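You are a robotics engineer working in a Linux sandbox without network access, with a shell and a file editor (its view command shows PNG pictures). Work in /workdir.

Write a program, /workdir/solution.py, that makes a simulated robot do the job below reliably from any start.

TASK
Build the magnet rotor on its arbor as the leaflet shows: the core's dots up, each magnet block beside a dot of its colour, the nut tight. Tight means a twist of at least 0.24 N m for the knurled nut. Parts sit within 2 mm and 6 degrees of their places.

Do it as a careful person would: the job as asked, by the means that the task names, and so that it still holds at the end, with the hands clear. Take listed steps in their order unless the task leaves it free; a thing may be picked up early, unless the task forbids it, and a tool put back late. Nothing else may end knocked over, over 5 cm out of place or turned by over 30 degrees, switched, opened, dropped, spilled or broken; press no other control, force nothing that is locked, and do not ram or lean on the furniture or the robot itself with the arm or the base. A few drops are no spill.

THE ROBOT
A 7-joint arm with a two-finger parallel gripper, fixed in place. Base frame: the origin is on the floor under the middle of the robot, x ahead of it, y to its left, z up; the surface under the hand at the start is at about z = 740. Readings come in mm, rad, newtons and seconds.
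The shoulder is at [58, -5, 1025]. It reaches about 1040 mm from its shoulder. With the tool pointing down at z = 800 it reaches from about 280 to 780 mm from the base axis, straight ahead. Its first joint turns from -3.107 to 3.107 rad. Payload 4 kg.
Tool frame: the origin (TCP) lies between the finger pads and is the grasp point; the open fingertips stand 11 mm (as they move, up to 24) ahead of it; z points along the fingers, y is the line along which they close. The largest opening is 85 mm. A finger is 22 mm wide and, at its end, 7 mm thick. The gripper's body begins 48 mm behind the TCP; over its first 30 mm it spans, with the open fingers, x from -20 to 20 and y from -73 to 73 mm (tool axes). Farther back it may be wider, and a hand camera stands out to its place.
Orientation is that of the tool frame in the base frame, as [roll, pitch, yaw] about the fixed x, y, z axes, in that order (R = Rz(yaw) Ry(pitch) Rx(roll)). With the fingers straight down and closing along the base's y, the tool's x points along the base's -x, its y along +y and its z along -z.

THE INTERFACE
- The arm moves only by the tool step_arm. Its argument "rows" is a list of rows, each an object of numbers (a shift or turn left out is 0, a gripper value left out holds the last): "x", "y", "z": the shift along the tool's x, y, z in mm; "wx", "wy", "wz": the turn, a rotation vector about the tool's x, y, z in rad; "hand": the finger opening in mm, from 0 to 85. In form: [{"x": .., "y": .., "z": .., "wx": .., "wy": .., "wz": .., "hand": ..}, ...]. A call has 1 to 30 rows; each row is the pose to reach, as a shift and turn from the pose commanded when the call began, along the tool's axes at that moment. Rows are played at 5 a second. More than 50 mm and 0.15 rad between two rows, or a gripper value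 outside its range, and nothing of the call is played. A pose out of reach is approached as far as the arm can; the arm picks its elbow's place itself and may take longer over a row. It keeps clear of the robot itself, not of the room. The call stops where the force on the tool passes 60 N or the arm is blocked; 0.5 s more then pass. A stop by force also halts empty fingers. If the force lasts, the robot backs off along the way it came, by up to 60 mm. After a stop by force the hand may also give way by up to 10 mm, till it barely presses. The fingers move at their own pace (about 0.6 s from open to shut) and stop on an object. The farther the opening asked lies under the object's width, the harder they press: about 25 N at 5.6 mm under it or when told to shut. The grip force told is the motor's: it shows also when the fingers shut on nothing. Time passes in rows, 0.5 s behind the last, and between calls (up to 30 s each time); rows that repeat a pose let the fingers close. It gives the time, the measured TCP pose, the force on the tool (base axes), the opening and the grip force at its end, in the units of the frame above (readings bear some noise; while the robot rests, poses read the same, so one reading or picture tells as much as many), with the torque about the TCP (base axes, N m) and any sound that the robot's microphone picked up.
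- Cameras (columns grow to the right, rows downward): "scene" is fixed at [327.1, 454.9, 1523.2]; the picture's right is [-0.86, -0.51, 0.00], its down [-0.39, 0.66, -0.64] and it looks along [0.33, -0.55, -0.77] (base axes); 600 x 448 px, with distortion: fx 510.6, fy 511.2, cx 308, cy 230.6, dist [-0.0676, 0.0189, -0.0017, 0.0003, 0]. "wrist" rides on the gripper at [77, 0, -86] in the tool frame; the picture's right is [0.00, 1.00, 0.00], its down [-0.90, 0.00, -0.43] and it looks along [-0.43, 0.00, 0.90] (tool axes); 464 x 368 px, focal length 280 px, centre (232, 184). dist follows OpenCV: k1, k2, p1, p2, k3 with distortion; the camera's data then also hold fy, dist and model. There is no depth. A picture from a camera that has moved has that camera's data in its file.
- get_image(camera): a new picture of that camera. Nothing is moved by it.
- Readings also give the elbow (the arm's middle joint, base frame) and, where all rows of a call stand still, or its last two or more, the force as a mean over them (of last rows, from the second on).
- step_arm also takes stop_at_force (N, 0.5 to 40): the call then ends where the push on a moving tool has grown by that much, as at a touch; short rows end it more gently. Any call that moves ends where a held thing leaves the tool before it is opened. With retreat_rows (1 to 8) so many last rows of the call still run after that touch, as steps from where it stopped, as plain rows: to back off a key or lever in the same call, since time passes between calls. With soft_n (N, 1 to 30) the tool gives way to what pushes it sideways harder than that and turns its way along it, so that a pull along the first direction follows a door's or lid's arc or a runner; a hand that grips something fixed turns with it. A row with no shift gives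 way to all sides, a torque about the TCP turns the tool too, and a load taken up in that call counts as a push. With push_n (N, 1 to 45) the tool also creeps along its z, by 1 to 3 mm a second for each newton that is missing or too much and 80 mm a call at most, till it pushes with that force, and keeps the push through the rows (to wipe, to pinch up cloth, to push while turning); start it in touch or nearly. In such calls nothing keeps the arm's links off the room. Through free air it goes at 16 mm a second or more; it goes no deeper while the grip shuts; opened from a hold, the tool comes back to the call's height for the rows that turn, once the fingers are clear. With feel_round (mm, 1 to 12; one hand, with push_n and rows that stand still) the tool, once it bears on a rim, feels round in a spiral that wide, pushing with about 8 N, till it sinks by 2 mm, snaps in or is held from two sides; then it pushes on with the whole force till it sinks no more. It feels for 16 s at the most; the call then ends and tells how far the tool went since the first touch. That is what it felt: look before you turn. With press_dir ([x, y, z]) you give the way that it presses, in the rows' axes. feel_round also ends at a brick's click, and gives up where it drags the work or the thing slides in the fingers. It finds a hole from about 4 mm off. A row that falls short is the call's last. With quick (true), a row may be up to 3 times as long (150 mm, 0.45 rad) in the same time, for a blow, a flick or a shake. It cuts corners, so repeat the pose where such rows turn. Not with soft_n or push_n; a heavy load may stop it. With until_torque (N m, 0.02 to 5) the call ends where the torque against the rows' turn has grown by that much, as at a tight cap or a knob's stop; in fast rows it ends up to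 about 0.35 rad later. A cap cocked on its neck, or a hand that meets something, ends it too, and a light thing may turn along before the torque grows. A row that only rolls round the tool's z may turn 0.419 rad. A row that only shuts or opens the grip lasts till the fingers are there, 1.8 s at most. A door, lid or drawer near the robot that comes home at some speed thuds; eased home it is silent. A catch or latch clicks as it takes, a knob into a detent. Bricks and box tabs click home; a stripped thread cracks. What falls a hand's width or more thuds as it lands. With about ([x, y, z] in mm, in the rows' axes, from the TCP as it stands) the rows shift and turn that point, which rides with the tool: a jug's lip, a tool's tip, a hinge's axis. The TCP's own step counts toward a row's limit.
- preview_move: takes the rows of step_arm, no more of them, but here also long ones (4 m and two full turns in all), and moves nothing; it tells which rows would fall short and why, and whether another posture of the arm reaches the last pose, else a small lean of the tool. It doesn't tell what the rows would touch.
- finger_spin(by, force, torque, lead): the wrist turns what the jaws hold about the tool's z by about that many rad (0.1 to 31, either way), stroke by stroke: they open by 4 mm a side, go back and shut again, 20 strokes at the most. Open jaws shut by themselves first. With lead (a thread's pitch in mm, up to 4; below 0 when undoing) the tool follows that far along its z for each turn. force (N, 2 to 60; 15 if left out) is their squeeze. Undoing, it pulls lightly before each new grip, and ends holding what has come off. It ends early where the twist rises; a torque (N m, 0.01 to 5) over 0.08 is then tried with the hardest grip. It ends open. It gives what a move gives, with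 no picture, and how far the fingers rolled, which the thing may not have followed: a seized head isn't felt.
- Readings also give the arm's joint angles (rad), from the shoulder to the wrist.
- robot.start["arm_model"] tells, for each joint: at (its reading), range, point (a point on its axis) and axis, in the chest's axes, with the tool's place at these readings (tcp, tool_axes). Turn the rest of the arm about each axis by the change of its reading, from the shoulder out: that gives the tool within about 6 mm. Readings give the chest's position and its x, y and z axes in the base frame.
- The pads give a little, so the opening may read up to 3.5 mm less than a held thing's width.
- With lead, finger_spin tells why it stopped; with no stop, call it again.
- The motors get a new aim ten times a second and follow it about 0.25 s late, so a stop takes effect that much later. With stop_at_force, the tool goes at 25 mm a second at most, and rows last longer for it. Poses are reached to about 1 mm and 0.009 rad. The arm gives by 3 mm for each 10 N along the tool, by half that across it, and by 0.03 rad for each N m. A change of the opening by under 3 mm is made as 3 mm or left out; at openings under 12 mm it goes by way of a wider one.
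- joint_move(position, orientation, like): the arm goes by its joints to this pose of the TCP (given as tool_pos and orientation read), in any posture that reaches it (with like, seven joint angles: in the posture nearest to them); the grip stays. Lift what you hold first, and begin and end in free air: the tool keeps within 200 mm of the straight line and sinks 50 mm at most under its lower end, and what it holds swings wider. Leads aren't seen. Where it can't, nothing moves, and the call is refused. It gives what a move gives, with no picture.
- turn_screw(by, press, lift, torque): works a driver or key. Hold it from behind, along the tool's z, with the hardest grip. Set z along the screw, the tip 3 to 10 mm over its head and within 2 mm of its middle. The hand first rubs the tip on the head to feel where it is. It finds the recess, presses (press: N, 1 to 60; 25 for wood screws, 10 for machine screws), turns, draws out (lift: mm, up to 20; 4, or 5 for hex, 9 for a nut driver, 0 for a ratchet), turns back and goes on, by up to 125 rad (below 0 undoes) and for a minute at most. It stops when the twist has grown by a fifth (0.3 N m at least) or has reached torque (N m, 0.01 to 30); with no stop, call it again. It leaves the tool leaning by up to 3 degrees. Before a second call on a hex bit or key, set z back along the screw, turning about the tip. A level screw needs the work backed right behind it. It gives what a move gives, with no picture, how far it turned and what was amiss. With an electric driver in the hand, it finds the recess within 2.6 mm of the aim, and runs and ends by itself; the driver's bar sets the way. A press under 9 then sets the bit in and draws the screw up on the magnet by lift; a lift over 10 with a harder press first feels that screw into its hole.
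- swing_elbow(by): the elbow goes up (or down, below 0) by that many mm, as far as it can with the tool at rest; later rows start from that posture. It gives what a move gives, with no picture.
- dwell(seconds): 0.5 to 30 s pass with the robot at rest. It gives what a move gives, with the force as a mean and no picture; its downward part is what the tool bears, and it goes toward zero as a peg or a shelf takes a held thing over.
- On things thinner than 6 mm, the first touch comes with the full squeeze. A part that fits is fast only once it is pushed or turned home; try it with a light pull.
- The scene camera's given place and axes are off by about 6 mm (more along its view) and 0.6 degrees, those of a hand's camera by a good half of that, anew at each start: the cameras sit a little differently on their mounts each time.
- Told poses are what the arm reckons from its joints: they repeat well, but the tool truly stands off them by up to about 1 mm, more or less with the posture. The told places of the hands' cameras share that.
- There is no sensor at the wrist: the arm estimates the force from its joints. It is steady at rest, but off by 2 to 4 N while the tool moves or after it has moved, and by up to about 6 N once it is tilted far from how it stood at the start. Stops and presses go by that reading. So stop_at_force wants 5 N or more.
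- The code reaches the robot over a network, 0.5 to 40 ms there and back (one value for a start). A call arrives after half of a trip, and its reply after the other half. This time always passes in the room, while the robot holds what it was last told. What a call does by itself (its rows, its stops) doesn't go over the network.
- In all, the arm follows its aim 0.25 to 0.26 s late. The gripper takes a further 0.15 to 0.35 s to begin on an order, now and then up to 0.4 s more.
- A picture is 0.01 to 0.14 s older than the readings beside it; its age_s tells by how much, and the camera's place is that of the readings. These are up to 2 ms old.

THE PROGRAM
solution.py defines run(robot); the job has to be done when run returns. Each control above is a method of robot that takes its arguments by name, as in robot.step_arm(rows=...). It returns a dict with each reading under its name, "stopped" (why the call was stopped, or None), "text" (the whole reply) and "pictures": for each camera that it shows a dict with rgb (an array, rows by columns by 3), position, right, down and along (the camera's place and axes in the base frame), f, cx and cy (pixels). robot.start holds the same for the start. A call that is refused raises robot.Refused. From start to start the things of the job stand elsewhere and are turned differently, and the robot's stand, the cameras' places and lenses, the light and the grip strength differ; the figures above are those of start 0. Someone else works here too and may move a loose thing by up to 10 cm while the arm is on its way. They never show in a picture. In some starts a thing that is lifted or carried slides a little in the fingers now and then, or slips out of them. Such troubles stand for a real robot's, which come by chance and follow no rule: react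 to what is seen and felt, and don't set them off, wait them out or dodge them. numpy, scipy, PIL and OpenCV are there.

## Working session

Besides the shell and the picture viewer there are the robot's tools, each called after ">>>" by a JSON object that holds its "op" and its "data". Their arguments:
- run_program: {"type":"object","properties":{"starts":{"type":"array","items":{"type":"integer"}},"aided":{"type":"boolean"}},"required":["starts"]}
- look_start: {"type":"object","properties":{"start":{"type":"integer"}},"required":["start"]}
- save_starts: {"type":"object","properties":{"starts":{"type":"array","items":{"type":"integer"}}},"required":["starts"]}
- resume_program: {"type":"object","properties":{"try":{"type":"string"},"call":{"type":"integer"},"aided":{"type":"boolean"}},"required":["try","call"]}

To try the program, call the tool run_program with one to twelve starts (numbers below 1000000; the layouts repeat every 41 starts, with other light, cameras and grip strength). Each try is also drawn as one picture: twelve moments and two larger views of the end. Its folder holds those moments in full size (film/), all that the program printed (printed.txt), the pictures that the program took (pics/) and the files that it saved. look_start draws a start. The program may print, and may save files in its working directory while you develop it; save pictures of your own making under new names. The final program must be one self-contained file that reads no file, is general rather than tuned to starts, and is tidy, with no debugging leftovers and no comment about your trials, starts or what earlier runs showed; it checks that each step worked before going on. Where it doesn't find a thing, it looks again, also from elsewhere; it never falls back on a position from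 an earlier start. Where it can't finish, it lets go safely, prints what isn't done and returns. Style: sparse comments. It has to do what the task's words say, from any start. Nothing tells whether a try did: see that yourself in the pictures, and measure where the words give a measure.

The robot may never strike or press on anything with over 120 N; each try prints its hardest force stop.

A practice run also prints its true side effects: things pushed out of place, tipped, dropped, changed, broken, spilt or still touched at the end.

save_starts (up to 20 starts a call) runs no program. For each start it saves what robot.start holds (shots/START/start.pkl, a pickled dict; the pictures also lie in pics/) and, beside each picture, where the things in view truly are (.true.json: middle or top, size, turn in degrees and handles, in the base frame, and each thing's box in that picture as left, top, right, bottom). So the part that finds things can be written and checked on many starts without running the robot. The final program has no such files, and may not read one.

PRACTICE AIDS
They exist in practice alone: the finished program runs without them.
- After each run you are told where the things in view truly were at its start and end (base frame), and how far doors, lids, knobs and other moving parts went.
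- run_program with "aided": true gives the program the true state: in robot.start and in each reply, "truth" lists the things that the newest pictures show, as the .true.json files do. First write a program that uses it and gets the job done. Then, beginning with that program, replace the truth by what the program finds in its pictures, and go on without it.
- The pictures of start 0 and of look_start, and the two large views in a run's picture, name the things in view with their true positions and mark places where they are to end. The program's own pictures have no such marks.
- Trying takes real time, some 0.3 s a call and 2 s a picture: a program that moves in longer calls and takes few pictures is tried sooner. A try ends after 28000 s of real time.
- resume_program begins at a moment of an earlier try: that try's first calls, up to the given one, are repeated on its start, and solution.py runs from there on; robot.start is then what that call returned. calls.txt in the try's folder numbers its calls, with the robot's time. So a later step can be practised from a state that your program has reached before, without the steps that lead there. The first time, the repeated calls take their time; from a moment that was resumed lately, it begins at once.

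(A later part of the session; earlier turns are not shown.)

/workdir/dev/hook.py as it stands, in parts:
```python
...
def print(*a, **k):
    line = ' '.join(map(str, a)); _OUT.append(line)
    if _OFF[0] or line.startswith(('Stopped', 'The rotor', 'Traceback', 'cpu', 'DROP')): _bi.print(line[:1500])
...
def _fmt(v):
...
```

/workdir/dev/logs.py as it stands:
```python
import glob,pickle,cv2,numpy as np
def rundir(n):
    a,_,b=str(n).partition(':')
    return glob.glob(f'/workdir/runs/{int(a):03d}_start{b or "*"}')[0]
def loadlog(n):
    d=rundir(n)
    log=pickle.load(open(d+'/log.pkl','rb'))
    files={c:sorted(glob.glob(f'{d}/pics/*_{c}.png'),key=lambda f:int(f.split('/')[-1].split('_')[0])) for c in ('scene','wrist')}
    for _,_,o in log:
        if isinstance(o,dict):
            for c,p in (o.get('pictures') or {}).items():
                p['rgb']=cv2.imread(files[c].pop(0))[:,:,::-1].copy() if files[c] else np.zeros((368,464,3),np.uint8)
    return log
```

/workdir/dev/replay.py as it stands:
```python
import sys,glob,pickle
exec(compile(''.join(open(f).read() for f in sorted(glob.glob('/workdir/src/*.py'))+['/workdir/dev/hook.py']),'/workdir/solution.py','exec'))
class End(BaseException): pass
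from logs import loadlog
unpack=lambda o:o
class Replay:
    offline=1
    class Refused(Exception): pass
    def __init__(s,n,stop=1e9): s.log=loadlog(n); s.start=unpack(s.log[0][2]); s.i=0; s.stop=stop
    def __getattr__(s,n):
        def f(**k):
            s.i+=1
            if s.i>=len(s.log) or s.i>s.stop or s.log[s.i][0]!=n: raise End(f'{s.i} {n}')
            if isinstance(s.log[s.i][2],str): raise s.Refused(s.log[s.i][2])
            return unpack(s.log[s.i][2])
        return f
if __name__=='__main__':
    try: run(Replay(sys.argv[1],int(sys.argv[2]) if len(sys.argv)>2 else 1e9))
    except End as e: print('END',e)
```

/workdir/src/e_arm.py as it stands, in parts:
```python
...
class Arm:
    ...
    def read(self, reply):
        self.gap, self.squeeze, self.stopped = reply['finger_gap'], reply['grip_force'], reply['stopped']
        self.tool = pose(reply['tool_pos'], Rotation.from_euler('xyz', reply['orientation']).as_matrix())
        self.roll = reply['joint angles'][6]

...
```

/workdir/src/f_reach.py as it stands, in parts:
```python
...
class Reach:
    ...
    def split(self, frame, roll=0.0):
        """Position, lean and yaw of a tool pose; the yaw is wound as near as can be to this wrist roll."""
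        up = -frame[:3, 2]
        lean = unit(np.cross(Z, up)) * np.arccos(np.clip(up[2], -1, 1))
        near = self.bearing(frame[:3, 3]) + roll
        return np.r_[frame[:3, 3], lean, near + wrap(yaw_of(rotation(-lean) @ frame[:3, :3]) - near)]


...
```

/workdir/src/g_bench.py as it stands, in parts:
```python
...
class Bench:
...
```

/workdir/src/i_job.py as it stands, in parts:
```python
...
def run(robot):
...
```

View /workdir/pics/a.png

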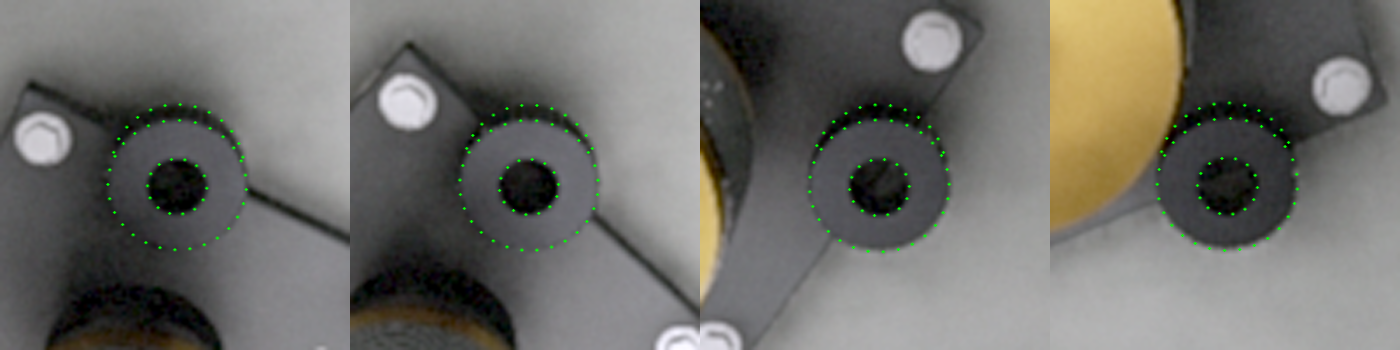

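```bash
cd /workdir/dev; cat > /tmp/r1.py <<'E'
import sys; sys.path.insert(0,'/workdir/dev'); sys.argv=['x']
exec(open('/workdir/dev/replay.py').read().split("if __name__")[0])
_l=Bench.locate
def L(self,views,kind,near):
    _bi.print('LOC',kind,near,[_fmt(t) for t in self.things],self.built)
    return _l(self,views,kind,near)
Bench.locate=L
_fa=fit_all
def fit_all(*a):
    r=_fa(*a); _bi.print('  FIT',_fmt(a[1]),_fmt(r[0]),np.round(r[1],2)); return r
try: run(Replay('15:6',271))
except End: pass
E
python3 /tmp/r1.py | grep -E "LOC|FIT" | cut -c1-200
```

```text
  FIT <[859.2 -54.7 740.8] y176.7 t0.0> <[864.1 -55.  740.8] y176.5 t0.0> [0.25 0.   0.   0.5 ]
LOC nut [654.38 -58.04 740.75] [] 86.0
  FIT <[686.4 -46.  747.8] y0.0 t0.0> <[684.1 -45.2 746.9] y4.0 t29.4> [0.4  0.41 0.29 0.24]
  FIT <[686.4 -46.  750.7] y-102.9 t11.5> <[684.4 -44.4 747. ] y-103.2 t31.7> [0.29 0.35 0.29 0.25]
  FIT <[686.4 -46.  750.7] y-51.4 t11.5> <[683.9 -45.1 747. ] y-52.8 t31.7> [0.38 0.42 0.24 0.22]
  FIT <[686.4 -46.  750.7] y-154.3 t11.5> <[684.3 -45.  746.2] y-147.9 t28.0> [0.33 0.39 0.25 0.35]
  FIT <[686.4 -46.  750.7] y0.0 t11.5> <[683.8 -45.  746.7] y2.9 t32.8> [0.35 0.37 0.24 0.2 ]
  FIT <[606.4 -50.  764.3] y-157.5 t40.1> <[602.4 -44.4 758. ] y-157.7 t39.8> [0.3  0.28 0.39 0.38]
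  FIT <[686.4 -50.  756.3] y90.0 t40.1> <[684.5 -49.7 753.1] y90.1 t44.3> [0.38 0.3  0.29 0.24]
  FIT <[686.4 -50.  750.7] y102.9 t11.5> <[685.7 -48.9 747.5] y105.0 t26.2> [0.44 0.44 0.49 0.41]
  FIT <[686.4 -46.  750.7] y51.4 t11.5> <[684.2 -47.4 747.4] y53.3 t28.4> [0.29 0.33 0.35 0.33]
  FIT <[686.4 -46.  750.7] y154.3 t11.5> <[686.5 -45.9 746.4] y155.8 t8.2> [0.4  0.41 0.37 0.39]
  FIT <[645.   -8.6 851.2] y123.7 t90.0> <[643.4  -7.5 850.3] y123.2 t81.1> [0.12 0.21 0.13 0.17]
  FIT <[657.  -12.6 850.3] y157.5 t40.1> <[659.1 -13.7 853.4] y157.6 t43.8> [0.17 0.15 0.25 0.12]
  FIT <[645.   -8.6 851.2] y168.8 t90.0> <[644.9  -6.9 852.3] y172.0 t86.8> [0.13 0.12 0.12 0.19]
  FIT <[661.  -12.6 850.3] y180.0 t40.1> <[660.9 -14.  849.8] y180.0 t40.5> [0.17 0.29 0.13 0.24]
  FIT <[633.   -4.6 836.7] y-102.9 t11.5> <[631.7  -4.  836.3] y-103.2 t2.0> [0.27 0.21 0.09 0.17]
  FIT <[645.   -8.6 847.5] y-30.0 t24.1> <[641.7  -7.1 846.7] y-30.3 t32.0> [0.22 0.24 0.1  0.17]
  FIT <[637.   -4.6 836.7] y0.0 t11.5> <[636.3  -3.9 839.3] y0.3 t29.5> [0.17 0.13 0.07 0.18]
  FIT <[661.  -12.6 842.3] y-112.5 t40.1> <[660.5 -12.8 839.9] y-112.7 t37.7> [0.2  0.16 0.13 0.21]
  FIT <[661.  -16.6 842.3] y67.5 t40.1> <[660.  -16.  841.9] y68.1 t46.6> [0.15 0.19 0.11 0.07]
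  FIT <[641.   -4.6 851.2] y135.0 t90.0> <[642.   -4.2 851.4] y-42.5 t86.5> [0.05 0.09 0.12 0.28]
```

```bash
cd /workdir; wc -l src/*.py; cat mk.sh; cat src/a_geometry.py src/b_vision.py
```

```text
  145 src/a_geometry.py
  349 src/b_vision.py
  294 src/c_search.py
   51 src/d_eye.py
   77 src/e_arm.py
  101 src/f_reach.py
  294 src/g_bench.py
  143 src/h_grasps.py
  493 src/i_job.py
 1947 total
#!/bin/bash
cd /workdir
if [ "$1" = final ]; then cat src/*.py > solution.py; else cat src/*.py dev/hook.py $1 > solution.py; fi
python3 -c "import ast;ast.parse(open('/workdir/solution.py').read())"; python3 -m pyflakes solution.py 2>/dev/null | head
"""Builds the magnet rotor: end ring, core, red blocks, blue blocks, end ring, nut."""
import copy
import itertools
from collections import namedtuple
from contextlib import suppress

import cv2
import numpy as np
from numpy.linalg import inv, norm
from scipy.ndimage import gaussian_filter1d, maximum_filter1d
from scipy.spatial import ConvexHull
from scipy.spatial.transform import Rotation

# Lengths are in mm. A part's frame lies in its middle, z along its axis, x toward its keyway.
TABLE_GUESS = 740.0
RADIUS = {'ring': 28.0, 'core': 29.0, 'nut': 15.4}
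BORE = {'ring': 7.65, 'core': 7.95, 'nut': 6.6}
WIDTH = {'ring': 55.0, 'core': 58.0, 'nut': 31.0, 'red': 14.0, 'blue': 14.0}
HEIGHT = {'ring': 8.0, 'core': 30.0, 'nut': 12.0, 'red': 30.0, 'blue': 30.0}
NAMES = {'ring': 'end ring', 'core': 'core', 'nut': 'nut', 'red': 'red block', 'blue': 'blue block'}
BLOCK = np.array([2.5, 7.0, 15.0])
COLOURS = ('red', 'blue')
SLOT_RADIUS, DOT_RADIUS = 22.2, 15.4
SLOT_ANGLES = np.pi / 8 + np.pi / 4 * np.arange(8)
# Heights on the arbor, above the table.
PLATE_TOP, SHOULDER, KEY_TOP, STUD_TOP = 10.0, 40.0, 82.0, 100.0
CORE_TOP = SHOULDER + HEIGHT['ring'] + HEIGHT['core']
TRAY_FLOOR, TRAY_TOP = 4.0, 14.0
# The leaflet faces its own +x; its origin is the middle of its front edge.
LEAFLET = np.array([[x, y, z] for x, z in ((0, 0), (-143, 265), (-193, 0)) for y in (-210, 210)], float)
NUT_PITCH, NUT_TORQUE = 1.0, 0.45

X, Y, Z = np.eye(3)


class Trouble(Exception):
    """A step did not work."""


class Missing(Trouble):
    """No part of a kind was found that the fingers can take."""


def rotation(vector):
    return cv2.Rodrigues(np.asarray(vector, float))[0]


def rotation_vector(matrix):
    return Rotation.from_matrix(matrix[:3, :3]).as_rotvec()


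def pose(position=(0, 0, 0), turn=(0, 0, 0)):
    result = np.eye(4)
    result[:3, :3] = turn if np.ndim(turn) == 2 else rotation(turn)
    result[:3, 3] = position
    return result


def upright(position, yaw=0.0):
    return pose(position, Z * yaw)


def shifted(frame, shift):
    return pose(frame[:3, 3] + shift, frame[:3, :3])


def nudged(frame, step, axes=np.eye(3)):
    """The frame shifted by step[:3] and turned about its origin by step[3:6], both along axes."""
    return pose(frame[:3, 3] + axes @ step[:3], rotation(axes @ step[3:6]) @ frame[:3, :3])


def offset(start, end):
    """The step with which nudged() leads from start to end."""
    return np.r_[end[:3, 3] - start[:3, 3], rotation_vector(end @ inv(start))]


def apply(frame, points):
    return np.asarray(points, float) @ np.swapaxes(frame[..., :3, :3], -1, -2) + (
        frame[:3, 3] if frame.ndim == 2 else frame[..., None, :3, 3])


def heading(vector):
    return float(np.arctan2(vector[1], vector[0]))


def yaw_of(frame):
    return heading(frame[:3, 0])


def tilt_of(frame):
    return float(np.arccos(np.clip(frame[2, 2], -1, 1)))


def stands(frame):
    return tilt_of(frame) < 0.06


def apart(a, b):
    """The level distance between two frames."""
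    return float(norm(a[:2, 3] - b[:2, 3]))


def wrap(angle):
    return (angle + np.pi) % (2 * np.pi) - np.pi


def unit(vectors):
    return vectors / np.maximum(norm(vectors, axis=-1, keepdims=True), 1e-9)


def spokes(angles):
    angles = np.asarray(angles, float)
    return np.stack([np.cos(angles), np.sin(angles), np.zeros_like(angles)], -1)


def around(count):
    return np.arange(count) * 2 * np.pi / count


def both_ways(limit, step):
    count = int(round(limit / step))
    return np.arange(-count, count + 1) * step


def cylinder(radius, bottom, top):
    return np.concatenate([radius * spokes(around(16)) + Z * z for z in (bottom, top)])


def corners(*spans):
    return np.array(list(itertools.product(*spans)), float)


def hull_of(kind):
    if kind in COLOURS:
        return corners(*[(-h, h) for h in BLOCK])
    return cylinder(RADIUS[kind], -HEIGHT[kind] / 2, HEIGHT[kind] / 2)


def slot_colour(slot):
    return COLOURS[slot % 2]


def fingertip(gap):
    """How far the fingertips stand ahead of the TCP at this opening."""
    return float(np.interp(gap, [14, 30, 42, 55, 70, 85], [24.2, 23.4, 22.1, 19.9, 16.3, 10.8]))


# ---------------------------------------------------------------- pictures

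GREY = np.array([1, 1, 1]) / 3
BRASS = np.array([1, 0.15, -0.95])
TINT = {'red': np.array([1, -0.5, -0.5]), 'blue': np.array([-0.8, -0.2, 1])}
ANY = np.zeros(3)


def sample(image, uv):
    flat = np.clip(uv, -1e4, 1e4).reshape(-1, 2).astype(np.float32)
    count = len(flat)
    flat = np.concatenate([flat, np.zeros((-count % 1024, 2), np.float32)]).reshape(-1, 1024, 2)
    values = cv2.remap(image, flat, None, cv2.INTER_LINEAR, borderMode=cv2.BORDER_REPLICATE)
    return values.reshape((-1,) + image.shape[2:])[:count].reshape(uv.shape[:-1] + image.shape[2:])


class View:
    """A white-balanced pinhole picture with its camera's pose and a mask of what is covered."""

    def __init__(self, picture):
        rgb = np.asarray(picture['rgb'], np.float32)
        self.f, self.centre = picture['f'], np.array([picture['cx'], picture['cy']], float)
        if picture.get('dist') is not None:
            lens, ideal = [np.array([[self.f, 0, self.centre[0]], [0, fy, self.centre[1]], [0, 0, 1]])
                           for fy in (picture.get('fy', self.f), self.f)]
            maps = cv2.initUndistortRectifyMap(lens, np.asarray(picture['dist'], float), None, ideal,
                                               rgb.shape[1::-1], cv2.CV_32FC1)
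            rgb = cv2.remap(rgb, *maps, cv2.INTER_LINEAR, borderMode=cv2.BORDER_REPLICATE)
        some = rgb[::4, ::4].reshape(-1, 3)
        plain = some[(some.min(1) > 60) & (some.max(1) < 250) & (np.ptp(some, axis=1) < 0.3 * some.max(1))]
        cast = np.median(plain / plain.mean(1, keepdims=True), 0) if len(plain) > 200 else np.ones(3)
        self.rgb = (rgb / cast).astype(np.float32)
        axes = np.column_stack([picture['right'], picture['down'], picture['along']])
        self.pose = pose(picture['position'], Rotation.from_matrix(axes).as_matrix())
        self.open = np.zeros(rgb.shape[:2], np.float32)
        self.open[3:-3, 3:-3] = 1
        self.frame = self.open.copy()
        self.tool = None

    def pixels(self, points):
        """Where points given in the camera's frame appear."""
        return points[..., :2] / np.maximum(points[..., 2:], 1.0) * self.f + self.centre

    def project(self, points):
        return self.pixels(apply(inv(self.pose), points))

    def at_height(self, uv, z):
        ray = self.pose[:3, :3] @ np.append((uv - self.centre) / self.f, 1)
        return self.pose[:3, 3] + ray * (z - self.pose[2, 3]) / min(ray[2], -1e-3)

    def shape(self, points):
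        """The mask of the convex body with these corners."""
        uv = np.clip(self.project(points), -5000, 5000).round().astype(np.int32)
        return cv2.fillConvexPoly(np.zeros(self.open.shape, np.uint8), cv2.convexHull(uv), 1)

    def without(self, bodies, margin=2):
        """This view with the convex bodies masked out."""
        view = copy.copy(self)
        for body in bodies:
            view.open = view.open * (1 - cv2.dilate(self.shape(body), np.ones((2 * margin + 1,) * 2, np.uint8)))
        return view

    def sees(self, points):
        return sample(self.open, self.project(points)) > 0.99

    def from_above(self, centre, half, step):
        """The picture as it falls on the level plane through centre: colours, mask and points."""
        span = np.arange(-half, half + step / 2, step)
        points = centre + np.stack([*np.meshgrid(span, span), np.zeros((len(span),) * 2)], -1)
        uv = self.project(points)
        return sample(self.rgb, uv), (sample(self.open, uv) > 0.99).astype(np.float32), points


# ---------------------------------------------------------------- outlines of the parts

# Points on edges, the edges' directions, the side on which a colour channel is higher, that channel.
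Outline = namedtuple('Outline', 'points along rising channel')


def outline(points, along, rising, channel, keep=True):
    fields = [np.broadcast_to(np.asarray(field, float), np.shape(points))
              for field in (points, along, rising, channel)]
    keep = np.broadcast_to(keep, len(points))
    return Outline(*[field[keep] for field in fields])


def joined(outlines):
    return Outline(*map(np.concatenate, zip(*outlines)))


def placed(frame, edge):
    turn = frame[:3, :3].T
    return Outline(apply(frame, edge.points), edge.along @ turn, edge.rising @ turn, edge.channel)


def circle(centre, radius, angles, outward, channel, keep=True):
    radial = spokes(angles)
    return outline(centre + radius * radial, np.cross(Z, radial), outward * radial, channel, keep)


def line(start, end, count, rising, channel):
    return outline(np.linspace(start, end, count), unit(np.subtract(end, start)), rising, channel)


def rectangle(half_x, half_y, counts, inset, outward, channel):
    sides = []
    for s in (1, -1):
        sides += [line([s * half_x, inset - half_y, 0], [s * half_x, half_y - inset, 0], counts[1],
                       outward * s * X, channel),
                  line([inset - half_x, s * half_y, 0], [half_x - inset, s * half_y, 0], counts[0],
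                       outward * s * Y, channel)]
    return joined(sides)


def wall_shown(eye, radius, height, angles):
    """The apparent height of a cylinder's wall at these angles, as an angle; below 0 where it faces away."""
    sight = eye - radius * spokes(angles)
    return height * np.sum(sight * spokes(angles), 1) / np.sum(sight ** 2, 1)


def keyway(top, channel):
    return joined([line([8.2, s * 2.1, top], [9.4, s * 2.1, top], 4, s * Y, channel) for s in (1, -1)]
                  + [line([10.1, -1.2, top], [10.1, 1.2, top], 4, X, channel)])


def plain_ring_outline(eye):
    angles, radius = around(48), RADIUS['ring']
    wall = wall_shown(eye, radius, 8, angles)
    return joined([circle(4 * Z, radius, angles, -1, BRASS, (wall < 0.002) | (wall > 0.008)),
                   circle(-4 * Z, radius, angles, -1, BRASS, wall > 0.008),
                   circle(4 * Z, BORE['ring'], np.linspace(0.5, 2 * np.pi - 0.5, 22), 1, BRASS)])


def ring_outline(eye):
    return joined([plain_ring_outline(eye), keyway(4, BRASS)])


def core_face(eye, filled=()):
    angles = around(40)
    parts = [circle(15 * Z, RADIUS['core'], angles, -1, GREY, wall_shown(eye, 29, 30, angles) > 0.02)]
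    for slot, angle in enumerate(SLOT_ANGLES):
        parts.append(circle(15 * Z + DOT_RADIUS * spokes(angle), 2.5, around(8), -1, TINT[slot_colour(slot)]))
        if slot not in filled:
            parts.append(placed(upright(15 * Z + SLOT_RADIUS * spokes(angle), angle),
                                rectangle(2.62, 7.12, (3, 6), 1.1, 1, GREY)))
    return joined(parts)


def core_outline(eye):
    return joined([core_face(eye), keyway(15, GREY),
                   circle(15 * Z, BORE['core'], np.linspace(0.5, 2 * np.pi - 0.5, 18), 1, GREY)])


def nut_outline(eye):
    angles, radius = around(40), RADIUS['nut']
    wall, bore = wall_shown(eye, radius, 12, angles), wall_shown(eye, BORE['nut'], 12, angles)
    return joined([circle(6 * Z, radius, angles, 1, GREY, wall < 0),
                   circle(-6 * Z, radius, angles, 1, GREY, wall > 0),
                   circle(6 * Z, radius - 0.3, angles, -1, GREY, wall > 0.02),
                   circle(6 * Z, BORE['nut'], angles[::2], 1, GREY, bore[::2] < 0),
                   circle(6 * Z, BORE['nut'], angles[::2], 1, ANY, bore[::2] > 0)])


def drum_outline(eye, kind):
    """A ring, core or nut from any side: its silhouette, and the rim and bore of the face that shows."""
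    radius, half, angles = RADIUS[kind], HEIGHT[kind] / 2, around(28)
    channel = {'ring': BRASS, 'core': ANY, 'nut': -GREY}[kind]
    wall, parts = wall_shown(eye, radius, 1, angles) > 0, []
    for s in (1, -1):
        face = s * eye[2] > half
        parts += [circle(s * half * Z, radius, angles, -1, channel, wall != face),
                  circle(s * half * Z, radius, angles, -1, ANY, wall & face),
                  circle(s * half * Z, BORE[kind], angles[::2], 1, ANY, s * unit(eye)[2] > 0.5)]
        if norm(eye[:2]) > 0.7 * norm(eye):
            side = spokes(heading(eye) + s * np.arccos(min(radius / norm(eye[:2]), 1)))
            parts.append(line(radius * side + (1 - half) * Z, radius * side + (half - 1) * Z, 6, -side, channel))
    return joined(parts)


def block_outline(eye, channel=ANY, lowest=-BLOCK[2]):
    """A block's silhouette and its near edges, as far as they lie above the height lowest."""
    rounding, parts = 1.25, []
    for axis in range(3):
        along, first, second = np.roll(np.eye(3), -axis, 0)
        for s, t in itertools.product((1, -1), repeat=2):
            faces = np.array([s * first, t * second])
            middle = faces.sum(0) * (BLOCK - rounding)
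            shown = faces @ (eye - middle) > 0
            half = BLOCK[axis] - 1.5
            points = middle + np.linspace(-half, half, int(half) + 3)[:, None] * along
            outward = unit(np.cross(along, eye - middle))
            outward *= np.sign(outward @ faces.sum(0))
            if shown.sum() == 1:
                parts.append(outline(points + rounding * outward, along, -outward, channel))
            elif shown.all() and (faces @ unit(eye - middle)).min() > 0.2:
                parts.append(outline(points + rounding * unit(faces.sum(0)), along, outward, ANY))
    edge = joined(parts)
    return outline(*edge, edge.points[:, 2] > lowest - 0.5)


def plate_outline(eye):
    """The arbor's base plate and its four washers; the origin is on the table."""
    parts = []
    for angle in around(4):
        side = upright((0, 0, 0), angle)
        seen_from = apply(inv(side), eye)
        if seen_from[0] < 52:
            parts.append(placed(side, line([54.75, -46, PLATE_TOP], [54.75, 46, PLATE_TOP], 14, X, GREY)))
        washer = np.array([45.85, 45.85, PLATE_TOP + 1.5])
        across = np.abs(spokes(around(20)) @ unit(seen_from - washer)) < 0.3
        parts.append(placed(side, circle(washer, 5.95, around(20), -1, GREY, across)))
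    return joined(parts)


def pad_outline(gap):
    """The light strips on the sides of the wide open finger pads, in the tool's frame."""
    parts = []
    for s in (1, -1):
        inner, outer = s * (gap / 2 + 1.3), s * (gap / 2 + 6.6)
        parts += [line([11, inner, -24], [11, inner, 5], 14, s * Y, GREY),
                  line([11, outer, -23], [11, outer, -4], 10, -s * Y, GREY),
                  line([11, inner + 1.2 * s, -26.3], [11, outer - 1.2 * s, -26.3], 6, Z, GREY),
                  line([11, inner + s, 7.5], [11, outer - s, 7.5], 6, Z, ANY)]
    return joined(parts)


def leaflet_outline(eye):
    a, b, c, d = LEAFLET[:4]
    return joined([line(p + 0.06 * (q - p), q + 0.06 * (p - q), 12, unit(inward), GREY)
                   for p, q, inward in ((a, b, c - a), (c, d, a - c), (a, c, Y), (b, d, -Y))])


def any_outline(kind):
    return lambda eye: drum_outline(eye, kind) if kind in RADIUS else block_outline(eye, TINT[kind])


PLAIN_OUTLINES = {'ring': plain_ring_outline, 'core': core_face, 'nut': nut_outline}
KEYED_OUTLINES = {'ring': ring_outline, 'core': core_outline, 'nut': nut_outline}


# ---------------------------------------------------------------- fitting outlines to pictures

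def edge_pixels(view, frame, edge):
    """Pixels and rising normals of an outline; frame (one or many) is its pose in the camera's frame."""
    uv = view.pixels(apply(frame, edge.points))
    along = unit(view.pixels(apply(frame, edge.points + 0.2 * edge.along)) - uv)
    normal = np.stack([along[..., 1], -along[..., 0]], -1)
    side = np.sum(normal * (view.pixels(apply(frame, edge.points + 0.2 * edge.rising)) - uv), -1, keepdims=True)
    return uv, np.where(side < 0, -normal, normal)


def rise(change, channel):
    return np.where(channel.any(-1), np.sum(change * channel, -1), norm(change, axis=-1) * 0.58)


def edge_scores(view, frames, edge, width=1.2, full=20.0, held=False):
    """For each pose, how well the picture shows the outline there, from -1 to 1."""
    uv, normal = edge_pixels(view, inv(view.pose) @ np.asarray(frames), edge)
    image = cv2.GaussianBlur(view.rgb, (0, 0), max(0.3, width / 2))
    step = rise(sample(image, uv + width * normal) - sample(image, uv - width * normal), edge.channel)
    seen = sample(view.frame if held else view.open, uv) > 0.99
    return np.sum(np.tanh(step / full) * seen, -1) / np.maximum(seen.sum(-1), 0.6 * len(edge.points))


def best_pose(view, frames, make_outline, **options):
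    frames = np.asarray(frames)
    edge = make_outline(apply(inv(frames[len(frames) // 2]), view.pose[:3, 3]))
    scores = edge_scores(view, frames, edge, **options)
    return frames[scores.argmax()], scores.max()


def find_edges(view, frame, edge, reach, held):
    """Searches across an outline for the picture's edges: their pixels, normals and weights."""
    uv, normal = edge_pixels(view, frame, edge)
    steps = np.arange(-reach - 1.5, reach + 1.6, 0.5)
    along = normal[:, None, ::-1] * [1, -1]
    track = uv[:, None] + steps[:, None] * normal[:, None]
    profile = sum(sample(view.rgb, track + side * along) for side in (-0.6, 0, 0.6)) / 3
    slope = rise(2 * gaussian_filter1d(profile, 1.1, axis=1, order=1), edge.channel[:, None])
    middle, before, after = slope[:, 1:-1], slope[:, :-2], slope[:, 2:]
    peaks = (middle >= before) & (middle > after) & (np.abs(steps[1:-1]) <= reach + 0.5)
    merit = np.where(peaks, middle, 0) * np.exp(-0.5 * (steps[1:-1] / reach) ** 2)
    row, k = np.arange(len(uv)), merit.argmax(1)
    a, b, c = before[row, k], middle[row, k], after[row, k]
    offset = steps[k + 1] + 0.25 * (a - c) / np.minimum(a - 2 * b + c, -1e-6)
    weight = np.clip((b - 1.5) / 8, 0, 1) * peaks[row, k]
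    seen = sample(view.frame if held else view.open, uv) > 0.99
    return (uv + np.clip(offset, -reach - 1, reach + 1)[:, None] * normal)[seen], normal[seen], weight[seen], seen


def adjust(sightings, spread, reaches, start=None):
    """Finds the numbers x, about 0 within spread, that lay the outlines best on the pictures.

    sightings(x) lists (view, pose in the camera's frame, outline maker, held). Returns x and,
    for each sighting, the share of its outline that the picture confirms.
    """
    spread = np.append(spread, 0.2)
    x = np.zeros(len(spread)) if start is None else np.append(start, 0)
    for reach in reaches:
        marks = []
        for view, frame, make_outline, held in sightings(x[:-1]):
            edge = make_outline(inv(frame)[:3, 3])
            uv, normal, weight, seen = find_edges(view, frame, edge, reach, held)
            marks.append((edge.points[seen], uv, normal, weight))

        def misses(values):
            # The last number is how far blur moves every edge toward its dark side.
            return np.concatenate([np.sum((view.pixels(apply(frame, points)) - uv) * normal, 1) - values[-1]
                                   for (view, frame, _, _), (points, uv, normal, _)
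                                   in zip(sightings(values[:-1]), marks)])

        weights = np.concatenate([mark[3] for mark in marks])
        miss = misses(x)
        slopes = np.column_stack([(misses(x + step) - miss) * 100 for step in np.diag(spread / 100)])
        change = np.zeros(len(x))
        for tolerance in np.array([1, 0.5, 0.3, 0.2, 0.2]) * reach:
            trust = weights / (1 + ((miss + slopes @ change) / tolerance) ** 2) / 0.4 ** 2
            change = np.linalg.solve(slopes.T @ (trust[:, None] * slopes) + np.eye(len(x)),
                                     -slopes.T @ (trust * miss) - x / spread)
        x = x + change * spread
    good = np.split((np.abs(misses(x)) < 0.7) & (weights > 0.1), np.cumsum([len(mark[3]) for mark in marks])[:-1])
    return x[:-1], [share.sum() / max(len(share), 16) for share in good]


def fit(view, frame, make_outline, spread, reaches=(4, 2.5, 1.5, 1.5), axes=np.eye(3), held=False, start=None):
    """Refines one pose; gives it and the confirmed share of its outline."""
    to_camera = inv(view.pose)
    if start is not None:
        start = np.r_[axes.T @ (start[:3, 3] - frame[:3, 3]), axes.T @ rotation_vector(start @ inv(frame))]
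    step, shares = adjust(lambda x: [(view, to_camera @ nudged(frame, x, axes), make_outline, held)],
                          np.maximum(spread, 1e-4), reaches, start)
    return nudged(frame, step, axes), shares[0]


def fit_all(views, frame, make_outline, spread, reaches):
    """Refines one pose by several views; gives it and the confirmed share of its outline in each."""
    step, shares = adjust(lambda x: [(view, inv(view.pose) @ nudged(frame, x), make_outline, False) for view in views],
                          np.maximum(spread, 1e-4), reaches)
    return nudged(frame, step), shares


def poses_near(frame, xs=(0,), ys=(0,), zs=(0,), yaws=(0,)):
    turned = np.array([nudged(frame, np.r_[0, 0, 0, 0, 0, yaw]) for yaw in yaws])
    shifts = corners(xs, ys, zs)
    frames = np.repeat(turned[None], len(shifts), 0)
    frames[..., :3, 3] += shifts[:, None]
    return frames.reshape(-1, 4, 4)
```

```bash
cd /workdir; cat src/c_search.py src/d_eye.py
```

```text
# ---------------------------------------------------------------- finding things

Sighting = namedtuple('Sighting', 'kind pose score')


def band(step, inner, outer, size=None):
    span = both_ways(size or outer, step)
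    x, y = np.meshgrid(span, span)
    return ((np.hypot(x, y) >= inner) & (np.hypot(x, y) <= outer)).astype(np.float32), np.arctan2(y, x)


def band_mean(image, valid, step, inner, outer):
    """The mean of image in a ring round each pixel, and the share of that ring that is in view."""
    kernel = band(step, inner, outer)[0]
    seen = cv2.filter2D(valid, -1, kernel / kernel.sum())
    return cv2.filter2D(image * valid, -1, kernel / kernel.sum()) / np.maximum(seen, 0.05), seen


def peaks_of(score, least, distance, most=6):
    score = np.nan_to_num(score).astype(np.float32)
    found = []
    while len(found) < most and score.max() > least:
        row, column = np.unravel_index(score.argmax(), score.shape)
        found.append((row, column, float(score[row, column])))
        cv2.circle(score, (int(column), int(row)), int(distance), -1, -1)
    return found


def share_of(rgb, channel):
    return (rgb @ channel / (rgb.max(-1) + 12)).astype(np.float32)


def log_grey(rgb):
    return np.log(rgb.mean(-1) + 10).astype(np.float32)


def ring_map(rgb, valid, step):
    red, green, blue = np.moveaxis(rgb, -1, 0)
    brass = np.clip((np.minimum(red, 1.6 * green) - blue) / (red + 12) / 0.35, 0, 1)
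    inside, seen = band_mean(brass, valid, step, 11, 25)
    return (inside - band_mean(brass, valid, step, 32, 40)[0]
            - 0.25 * band_mean(brass, valid, step, 0, 5)[0]) * (seen > 0.55), None


def core_map(rgb, valid, step):
    """The strength and turn of the pattern of alternating red and blue dots."""
    tint = share_of(rgb, np.array([1, 0, -1]))
    tint = (tint - band_mean(tint, valid, step, 0, 20)[0]) * valid
    kernel, angle = band(step, 12, 19)
    kernel /= kernel.sum()
    wave = sum(part * cv2.filter2D(tint, -1, (kernel * f(4 * angle)).astype(np.float32))
               for part, f in ((1, np.cos), (1j, np.sin)))
    power = np.sqrt(np.maximum(cv2.filter2D(tint ** 2, -1, kernel), 0))
    return 2 * np.abs(wave) / (power + 0.02), np.angle(wave) / 4 - SLOT_ANGLES[0]


def dark_map(rgb, valid, step, inside, outside):
    grey = log_grey(rgb)
    dark, seen = band_mean(grey, valid, step, *inside)
    light, seen_around = band_mean(grey, valid, step, *outside)
    uneven = np.sqrt(np.maximum(band_mean(grey ** 2, valid, step, *outside)[0] - light ** 2, 0))
    coloured = band_mean((np.ptp(rgb, axis=-1) / (rgb.max(-1) + 30)).astype(np.float32), valid, step, *inside)[0]
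    return (np.minimum(light - dark, 1.6) - uneven - 2 * np.maximum(coloured - 0.15, 0)) * (
        (seen > 0.7) & (seen_around > 0.4))


def nut_map(rgb, valid, step):
    return dark_map(rgb, valid, step, (0, 14), (23, 30)), None


def fallen_core_map(rgb, valid, step):
    return dark_map(rgb, valid, step, (0, 30), (55, 65)), None


SPOTTERS = [('core', core_map, 0.85, 30), ('ring', ring_map, 0.4, 7), ('nut', nut_map, 0.7, 7),
            ('core', fallen_core_map, 0.3, 20)]


def spot_parts(view, spotter, centre, half, step=1.5):
    """Places where a ring, core or nut seems to stand at the level of centre."""
    kind, finder, least, level = spotter
    rgb, valid, points = view.from_above(centre + Z * level, half, step)
    score, turn = finder(rgb, valid, step)
    return [Sighting(kind, upright(points[row, column] + Z * (HEIGHT[kind] / 2 - level),
                                   0 if turn is None else turn[row, column]), value)
            for row, column, value in peaks_of(score, least, 40 / step)]


def colour_mask(view, colour):
    red, green, blue = np.moveaxis(view.rgb, -1, 0)
    if colour == 'red':
        return (red - np.maximum(green, blue) > 0.33 * red + 6) & (green - blue < 0.25 * (red - blue))
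    return blue - np.maximum(red, 0.9 * green) > 0.25 * blue + 6


def spot_blocks(view, colour, z):
    """Patches of this colour that have about a block's size, as places at height z."""
    mask = (colour_mask(view, colour) * view.open).astype(np.uint8)
    _, _, stats, middles = cv2.connectedComponentsWithStats(mask)
    found = []
    for area, uv in zip(stats[1:, cv2.CC_STAT_AREA], middles[1:]):
        point = view.at_height(uv, z)
        size = area * (norm(point - view.pose[:3, 3]) / view.f) ** 2
        if area >= 6 and 45 < size < 1100 and norm(point[:2]) < 1100:
            found.append(Sighting(colour, upright(point), size))
    return found


def spot_plates(view, table):
    """Likely poses of the arbor's plate, up to quarter turns, the best first."""
    step = 4.0
    rgb, valid, points = view.from_above(np.array([0, 0, table + PLATE_TOP]), 1000, step)
    score = dark_map(rgb, valid, step, (0, 52), (80, 96)) * (np.abs(norm(points[..., :2], axis=-1) - 600) < 330)
    found = []
    for row, column, _ in peaks_of(score, 0.05, 70 / step, 8):
        frame = upright(points[row, column] - Z * PLATE_TOP)
        scale = view.f / norm(view.pose[:3, 3] - frame[:3, 3])
        frame, _ = best_pose(view, poses_near(frame, both_ways(24, 3), both_ways(24, 3), yaws=both_ways(0.78, 0.078)),
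                             plate_outline, width=max(1.5, 3 * scale), full=40)
        frame, _ = fit(view, frame, plate_outline, [5, 5, 5, 0, 0, 0.1], (2 + 4 * scale, 3, 2, 1.5))
        found.append(Sighting('plate', frame, best_pose(view, [frame], plate_outline, width=1.5, full=30)[1]))
    return sorted((s for s in found if s.score > 0.3), key=lambda s: -s.score)


def spot_leaflet(view, centre):
    """The pose of the leaflet near centre and how well its white face shows there."""
    light = cv2.morphologyEx(np.log(view.rgb.min(-1) + 10), cv2.MORPH_CLOSE, np.ones((9, 9), np.uint8))
    light = cv2.GaussianBlur(light, (0, 0), 2)
    edge = leaflet_outline(None)
    points = np.stack([edge.points[::2] + side * 16 * edge.rising[::2] for side in (1, -1)])

    def best_of(frames):
        frames = frames[np.sum(frames[:, :3, :3] @ [0.88, 0, 0.47] * (view.pose[:3, 3] - frames[:, :3, 3]), 1) > 0]
        inside, outside = [view.pixels(apply(inv(view.pose) @ frames, side)) for side in points]
        seen = sample(view.frame, inside) * sample(view.frame, outside)
        score = np.mean(seen * np.tanh((sample(light, inside) - sample(light, outside)) / 0.2), 1)
        return frames[score.argmax()], score.max()

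    coarse = [best_of(poses_near(upright(centre), both_ways(500, 20), both_ways(500, 20), yaws=yaws))
              for yaws in around(48).reshape(6, 8).T]
    frame, score = max((best_of(poses_near(frame, both_ways(20, 5), both_ways(20, 5), yaws=both_ways(0.1, 0.02)))
                        for frame, _ in coarse), key=lambda found: found[1])
    return fit(view, frame, leaflet_outline, [15, 15, 4, 0, 0, 0.05], (6, 4, 3, 2))[0], score


def key_direction(views, plate):
    """The yaw of the plate's side that bears the label, toward which the key faces."""
    shaft = apply(plate, np.r_[cylinder(24, PLATE_TOP, SHOULDER), cylinder(11, SHOULDER, STUD_TOP + 2)])
    label = corners(np.linspace(37, 47, 8), np.linspace(-26, 26, 50), [PLATE_TOP])
    lettering = [[] for _ in range(4)]
    for view in views:
        free = view.without([shaft], 0).open
        for side, angle in zip(lettering, around(4)):
            uv = view.project(apply(plate @ upright((0, 0, 0), angle), label))
            grey = log_grey(sample(view.rgb, uv))[sample(free, uv) > 0.99]
            if len(grey) > 0.3 * len(label):
                side.append(np.percentile(grey, 92) - np.percentile(grey, 30))
    return yaw_of(plate) + around(4)[np.argmax([np.median(side or [0]) for side in lettering])]


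def turn_to_keyway(view, kind, frame):
    """The part's pose turned so that x points to the keyway."""
    turns, channel = (around(240), BRASS) if kind == 'ring' else (around(4), GREY)
    frames = np.array([frame @ upright((0, 0, 0), turn) for turn in turns])
    top = HEIGHT[kind] / 2
    notch, solid = corners((8.3, 9.0), (-1.2, 0, 1.2), [top]), corners((8.3, 9.0), (-3.6, 3.6), [top])
    notch, solid = [(sample(view.rgb, view.pixels(apply(inv(view.pose) @ frames, points))) @ channel).mean(1)
                    for points in (notch, solid)]
    scores = edge_scores(view, frames, keyway(top, channel), 1.0, 60) + (solid - notch) / (solid.mean() + 10)
    return frames[scores.argmax()]


def measure_part(view, kind, guess):
    """The exact pose of a ring, core or nut that stands about at guess, or None."""
    shape = PLAIN_OUTLINES[kind]
    frame, _ = best_pose(view, poses_near(guess, both_ways(5, 1), both_ways(5, 1)), shape, width=2)
    frame, share = fit(view, frame, shape, [3, 3, 0.5, 0.003, 0.003, 0.1 * (kind == 'core')])
    if kind != 'nut':
        frame, share = fit(view, turn_to_keyway(view, kind, frame), KEYED_OUTLINES[kind],
                           [1, 1, 0.5, 0.003, 0.003, 0.05], (2, 1.5, 1.5))
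    return frame if share > (0.45 if kind == 'nut' else 0.55) else None


def shows_colour(view, colour, frame):
    """Whether the picture has this colour where a block in this pose would show its upper end."""
    points = apply(frame, corners((-1, 1), (-4, 0, 4), (3, 7, 11)))
    return sample(colour_mask(view, colour).astype(np.float32), view.project(points)).mean() > 0.3


def measure_block(view, colour, guess, lowest, turn=None):
    """The exact pose of a block that stands about at guess and is seen down to lowest, or None."""
    scale = view.f / norm(view.pose[:3, 3] - guess[:3, 3])
    rough = [best_pose(view, poses_near(guess, both_ways(3.5, 0.7), both_ways(3.5, 0.7), yaws=[yaw]),
                       lambda eye: block_outline(eye, TINT[colour], lowest), width=max(1.2, 0.7 * scale), full=50)
             for yaw in ([0] if turn else around(48)[:24])]
    frame, share = fit(view, max(rough, key=lambda found: found[1])[0], lambda eye: block_outline(eye, ANY, lowest),
                       [2, 2, 0.2, 0.004, 0.004, turn or 0.1], (2.5, 2, 1.5, 1.5))
    return frame if share > 0.55 and shows_colour(view, colour, frame) else None


def confirm(view, kind, frame):
    """The pose of a part, a little refined, if it is still there; else None."""
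    shape = KEYED_OUTLINES[kind] if kind in RADIUS and stands(frame) else any_outline(kind)
    frame, share = fit(view, frame, shape, [1, 1, 0.3, 0.005, 0.005, 0.02], (3, 2, 1.5, 1.5))
    there = share > 0.3 if kind in RADIUS else share > 0.15 and shows_colour(view, kind, frame)
    return frame if there else None


def measure_on_shaft(view, kind, plate, lowest):
    """The pose of a ring, core or nut that sits on the arbor at this height or above, or None."""
    shape, heights = PLAIN_OUTLINES[kind], np.arange(lowest - 2, STUD_TOP + HEIGHT[kind] / 2 + 2, 0.7)
    yaws = both_ways(np.pi / 4, 0.05) if kind == 'core' else [0]
    frame, _ = best_pose(view, poses_near(plate, zs=heights, yaws=yaws), shape, width=1.5)
    frame, share = fit(view, frame, shape, [0.3, 0.3, 2, 0.01, 0.01, 0.05 * (kind == 'core')], (3, 2, 1.5, 1.5))
    return frame if share > 0.5 else None


def slot_pose(core, slot):
    """The pose of a block that sits in this slot."""
    return core @ upright(SLOT_RADIUS * spokes(SLOT_ANGLES[slot]), SLOT_ANGLES[slot])


def block_level(view, core, slot):
    """How far the block in this slot stands above the core's face; None if the slot is empty."""
    frames = poses_near(slot_pose(core, slot) @ upright(BLOCK[2] * Z), zs=np.arange(-1, 30, 0.5))
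    tint = TINT[slot_colour(slot)]
    inside = corners((-1.2, 0, 1.2), np.linspace(-5, 5, 5), [0])
    filled = share_of(sample(view.rgb, view.pixels(apply(inv(view.pose) @ frames, inside))), tint).mean(1) > 0.2
    scores = edge_scores(view, frames, rectangle(2.1, 6.6, (4, 8), 1, -1, tint), 1.0, 60) * filled
    return float(frames[scores.argmax(), 2, 3] - core[2, 3] - BLOCK[2]) if scores.max() > 0.25 else None


def measure_held(view, kind, grip):
    """The pose in the tool's frame of a part that was gripped at grip and may have slid a little, or None."""
    shape = KEYED_OUTLINES.get(kind, any_outline(kind))
    spread = [1.5, 0.3, 1.5, 0.006, 0.01, 0.03] if kind in RADIUS else [0.3, 0.2, 0.1, 0.006, 0.012, 0.01]
    for reaches in (4, 2.5, 1.5, 1.5), (12, 8, 5, 3, 2, 1.5):
        frame, share = fit(view, view.tool @ grip, shape, spread, reaches, view.tool[:3, :3], held=True)
        if share > (0.5 if kind in RADIUS else 0.35):
            return inv(view.tool) @ frame
        spread = [4, 0.3, 4, 0.01, 0.15, 0.05]
    return None


# ---------------------------------------------------------------- parts that have fallen

def attitudes(kind):
    """Turns that cover the ways in which a part may lie."""
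    if kind in COLOURS:
        tilts, rolls = ((0, 1), (0.5, 9), (0.9, 14), (1.25, 18), (np.pi / 2, 24)), around(12)[:6]
    else:
        tilts, rolls = ((0, 1), (0.2, 7), (0.42, 12), (0.7, 16), (np.pi / 2, 32)), [0]
    return [rotation(Z * yaw) @ rotation(Y * tilt) @ rotation(Z * roll) for tilt, count in tilts
            for yaw in around(count) if tilt < 1.5 or yaw < 3.1 for roll in rolls]


def colour_centre(views, colour, near):
    """The point, within a hand's width of near, at which most views show this colour; or None."""
    points = near + corners(both_ways(60, 2), both_ways(60, 2), np.arange(2, STUD_TOP, 2))
    votes = sum(sample(cv2.GaussianBlur(colour_mask(view, colour) * view.open, (0, 0), 6), view.project(points))
                for view in views)
    return points[votes.argmax()] if votes.max() > 0.6 else None


def dot_pattern(views, core):
    """The strength and phase, as a complex number, of the dots on the face toward the core's +z."""
    angles = around(64)
    points = apply(core, HEIGHT['core'] / 2 * Z + DOT_RADIUS * spokes(angles))
    tints = [share_of(sample(view.rgb, view.project(points)), np.array([1, 0, -1]))
             for view in views if apply(inv(core), view.pose[:3, 3])[2] > 40]
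    return np.mean(np.array(tints) * np.exp(4j * angles)) if tints else 0.04


def locate(views, kind, places):
    """The pose of a part that lies in any way with its middle (a block) or foot at one of the places, or None."""
    shape, rough = any_outline(kind), []
    for turn in attitudes(kind):
        frames = np.repeat(pose(turn=turn)[None], len(places), 0)
        frames[:, :3, 3] = places + (kind in RADIUS) * Z * (hull_of(kind) @ turn[2]).max()
        middle = pose(frames[:, :3, 3].mean(0), turn)
        scores = sum(edge_scores(view, frames, shape(apply(inv(middle), view.pose[:3, 3])), 2.5, 40) for view in views)
        rough.append((frames[scores.argmax()], scores.max()))
    fits = [fit_all(views, frame, shape, [4, 4, 4, 0.2, 0.2, 0.2], (5, 4, 3, 2, 1.5, 1.5))
            for frame, _ in sorted(rough, key=lambda found: -found[1])[:10]]
    frame, shares = max(fits, key=lambda found: sum(found[1]))
    if sorted(shares)[-2] < 0.5:
        return None
    sides = [frame, frame @ pose(turn=np.pi * X)]
    if kind != 'core':
        return min(sides, key=tilt_of)
    frame = max(sides, key=lambda side: abs(dot_pattern(views, side)))
    return frame @ upright((0, 0, 0), np.angle(dot_pattern(views, frame)) / 4 - SLOT_ANGLES[0])


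# ---------------------------------------------------------------- the hand's camera

MOUNT = pose([77, 0, -86], rotation(-0.445 * Y) @ rotation(np.pi / 2 * Z))
MOUNT_SPREAD = np.array([3, 3, 5, 0.008, 0.008, 0.008])


def finger_bodies(gap):
    """Corners of convex bodies that hold the fingers and the palm, in the tool's frame."""
    tip, half = fingertip(gap) - 3, gap / 2
    bodies = [corners((-20, 28), (-45, 45), (-85, -64))]
    for s in (1, -1):
        bodies += [corners((-11, 11), (s * half, s * (half + 8)), (tip, tip - 37)),
                   np.r_[corners((-13, 13), (s * (half + 2), s * (half + 14)), [tip - 22]),
                         corners((-19, 19), (s * 8, s * 76), [-70])]]
    return bodies


def rough_mount(view, gap):
    """The camera's place on the hand, as the open finger pads show it."""
    span = both_ways(12, 1.0)
    tool, _ = best_pose(view, poses_near(view.pose @ inv(MOUNT), span, span, span), lambda eye: pad_outline(gap),
                        held=True)
    return inv(tool) @ view.pose


def calibrate(views, gap, plate):
    """Finds how the camera sits on the hand, and the arbor's pose, from views of plate and finger pads."""
    def sightings(x):
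        to_camera = inv(nudged(MOUNT, x[:6], MOUNT[:3, :3]))
        return ([(view, to_camera @ inv(view.tool) @ nudged(plate, x[6:]), plate_outline, False) for view in views]
                + [(view, to_camera, lambda eye: pad_outline(gap), True) for view in views[:2]])

    start = np.r_[(inv(MOUNT) @ inv(views[0].tool) @ views[0].pose)[:3, 3], np.zeros(9)]
    x, shares = adjust(sightings, np.r_[MOUNT_SPREAD, 10, 10, 3, 0.002, 0.002, 0.05], (5, 4, 3, 2, 1.5, 1.5), start)
    return nudged(MOUNT, x[:6], MOUNT[:3, :3]), nudged(plate, x[6:]), shares[:len(views)]


class Eye:
    def __init__(self):
        self.mount, self.biases = MOUNT, []

    def view(self, picture, tool, gap):
        # The camera's told axes are finer than the tool's, but off by a constant turn.
        view = View(picture)
        hand = view.pose @ inv(MOUNT)
        self.biases.append(rotation_vector(hand @ inv(tool)))
        view.tool = pose(tool[:3, 3], rotation(-np.mean(self.biases, 0)) @ hand[:3, :3])
        view.pose = view.tool @ self.mount
        return view.without([apply(view.tool, body) for body in finger_bodies(gap)], 3)
```

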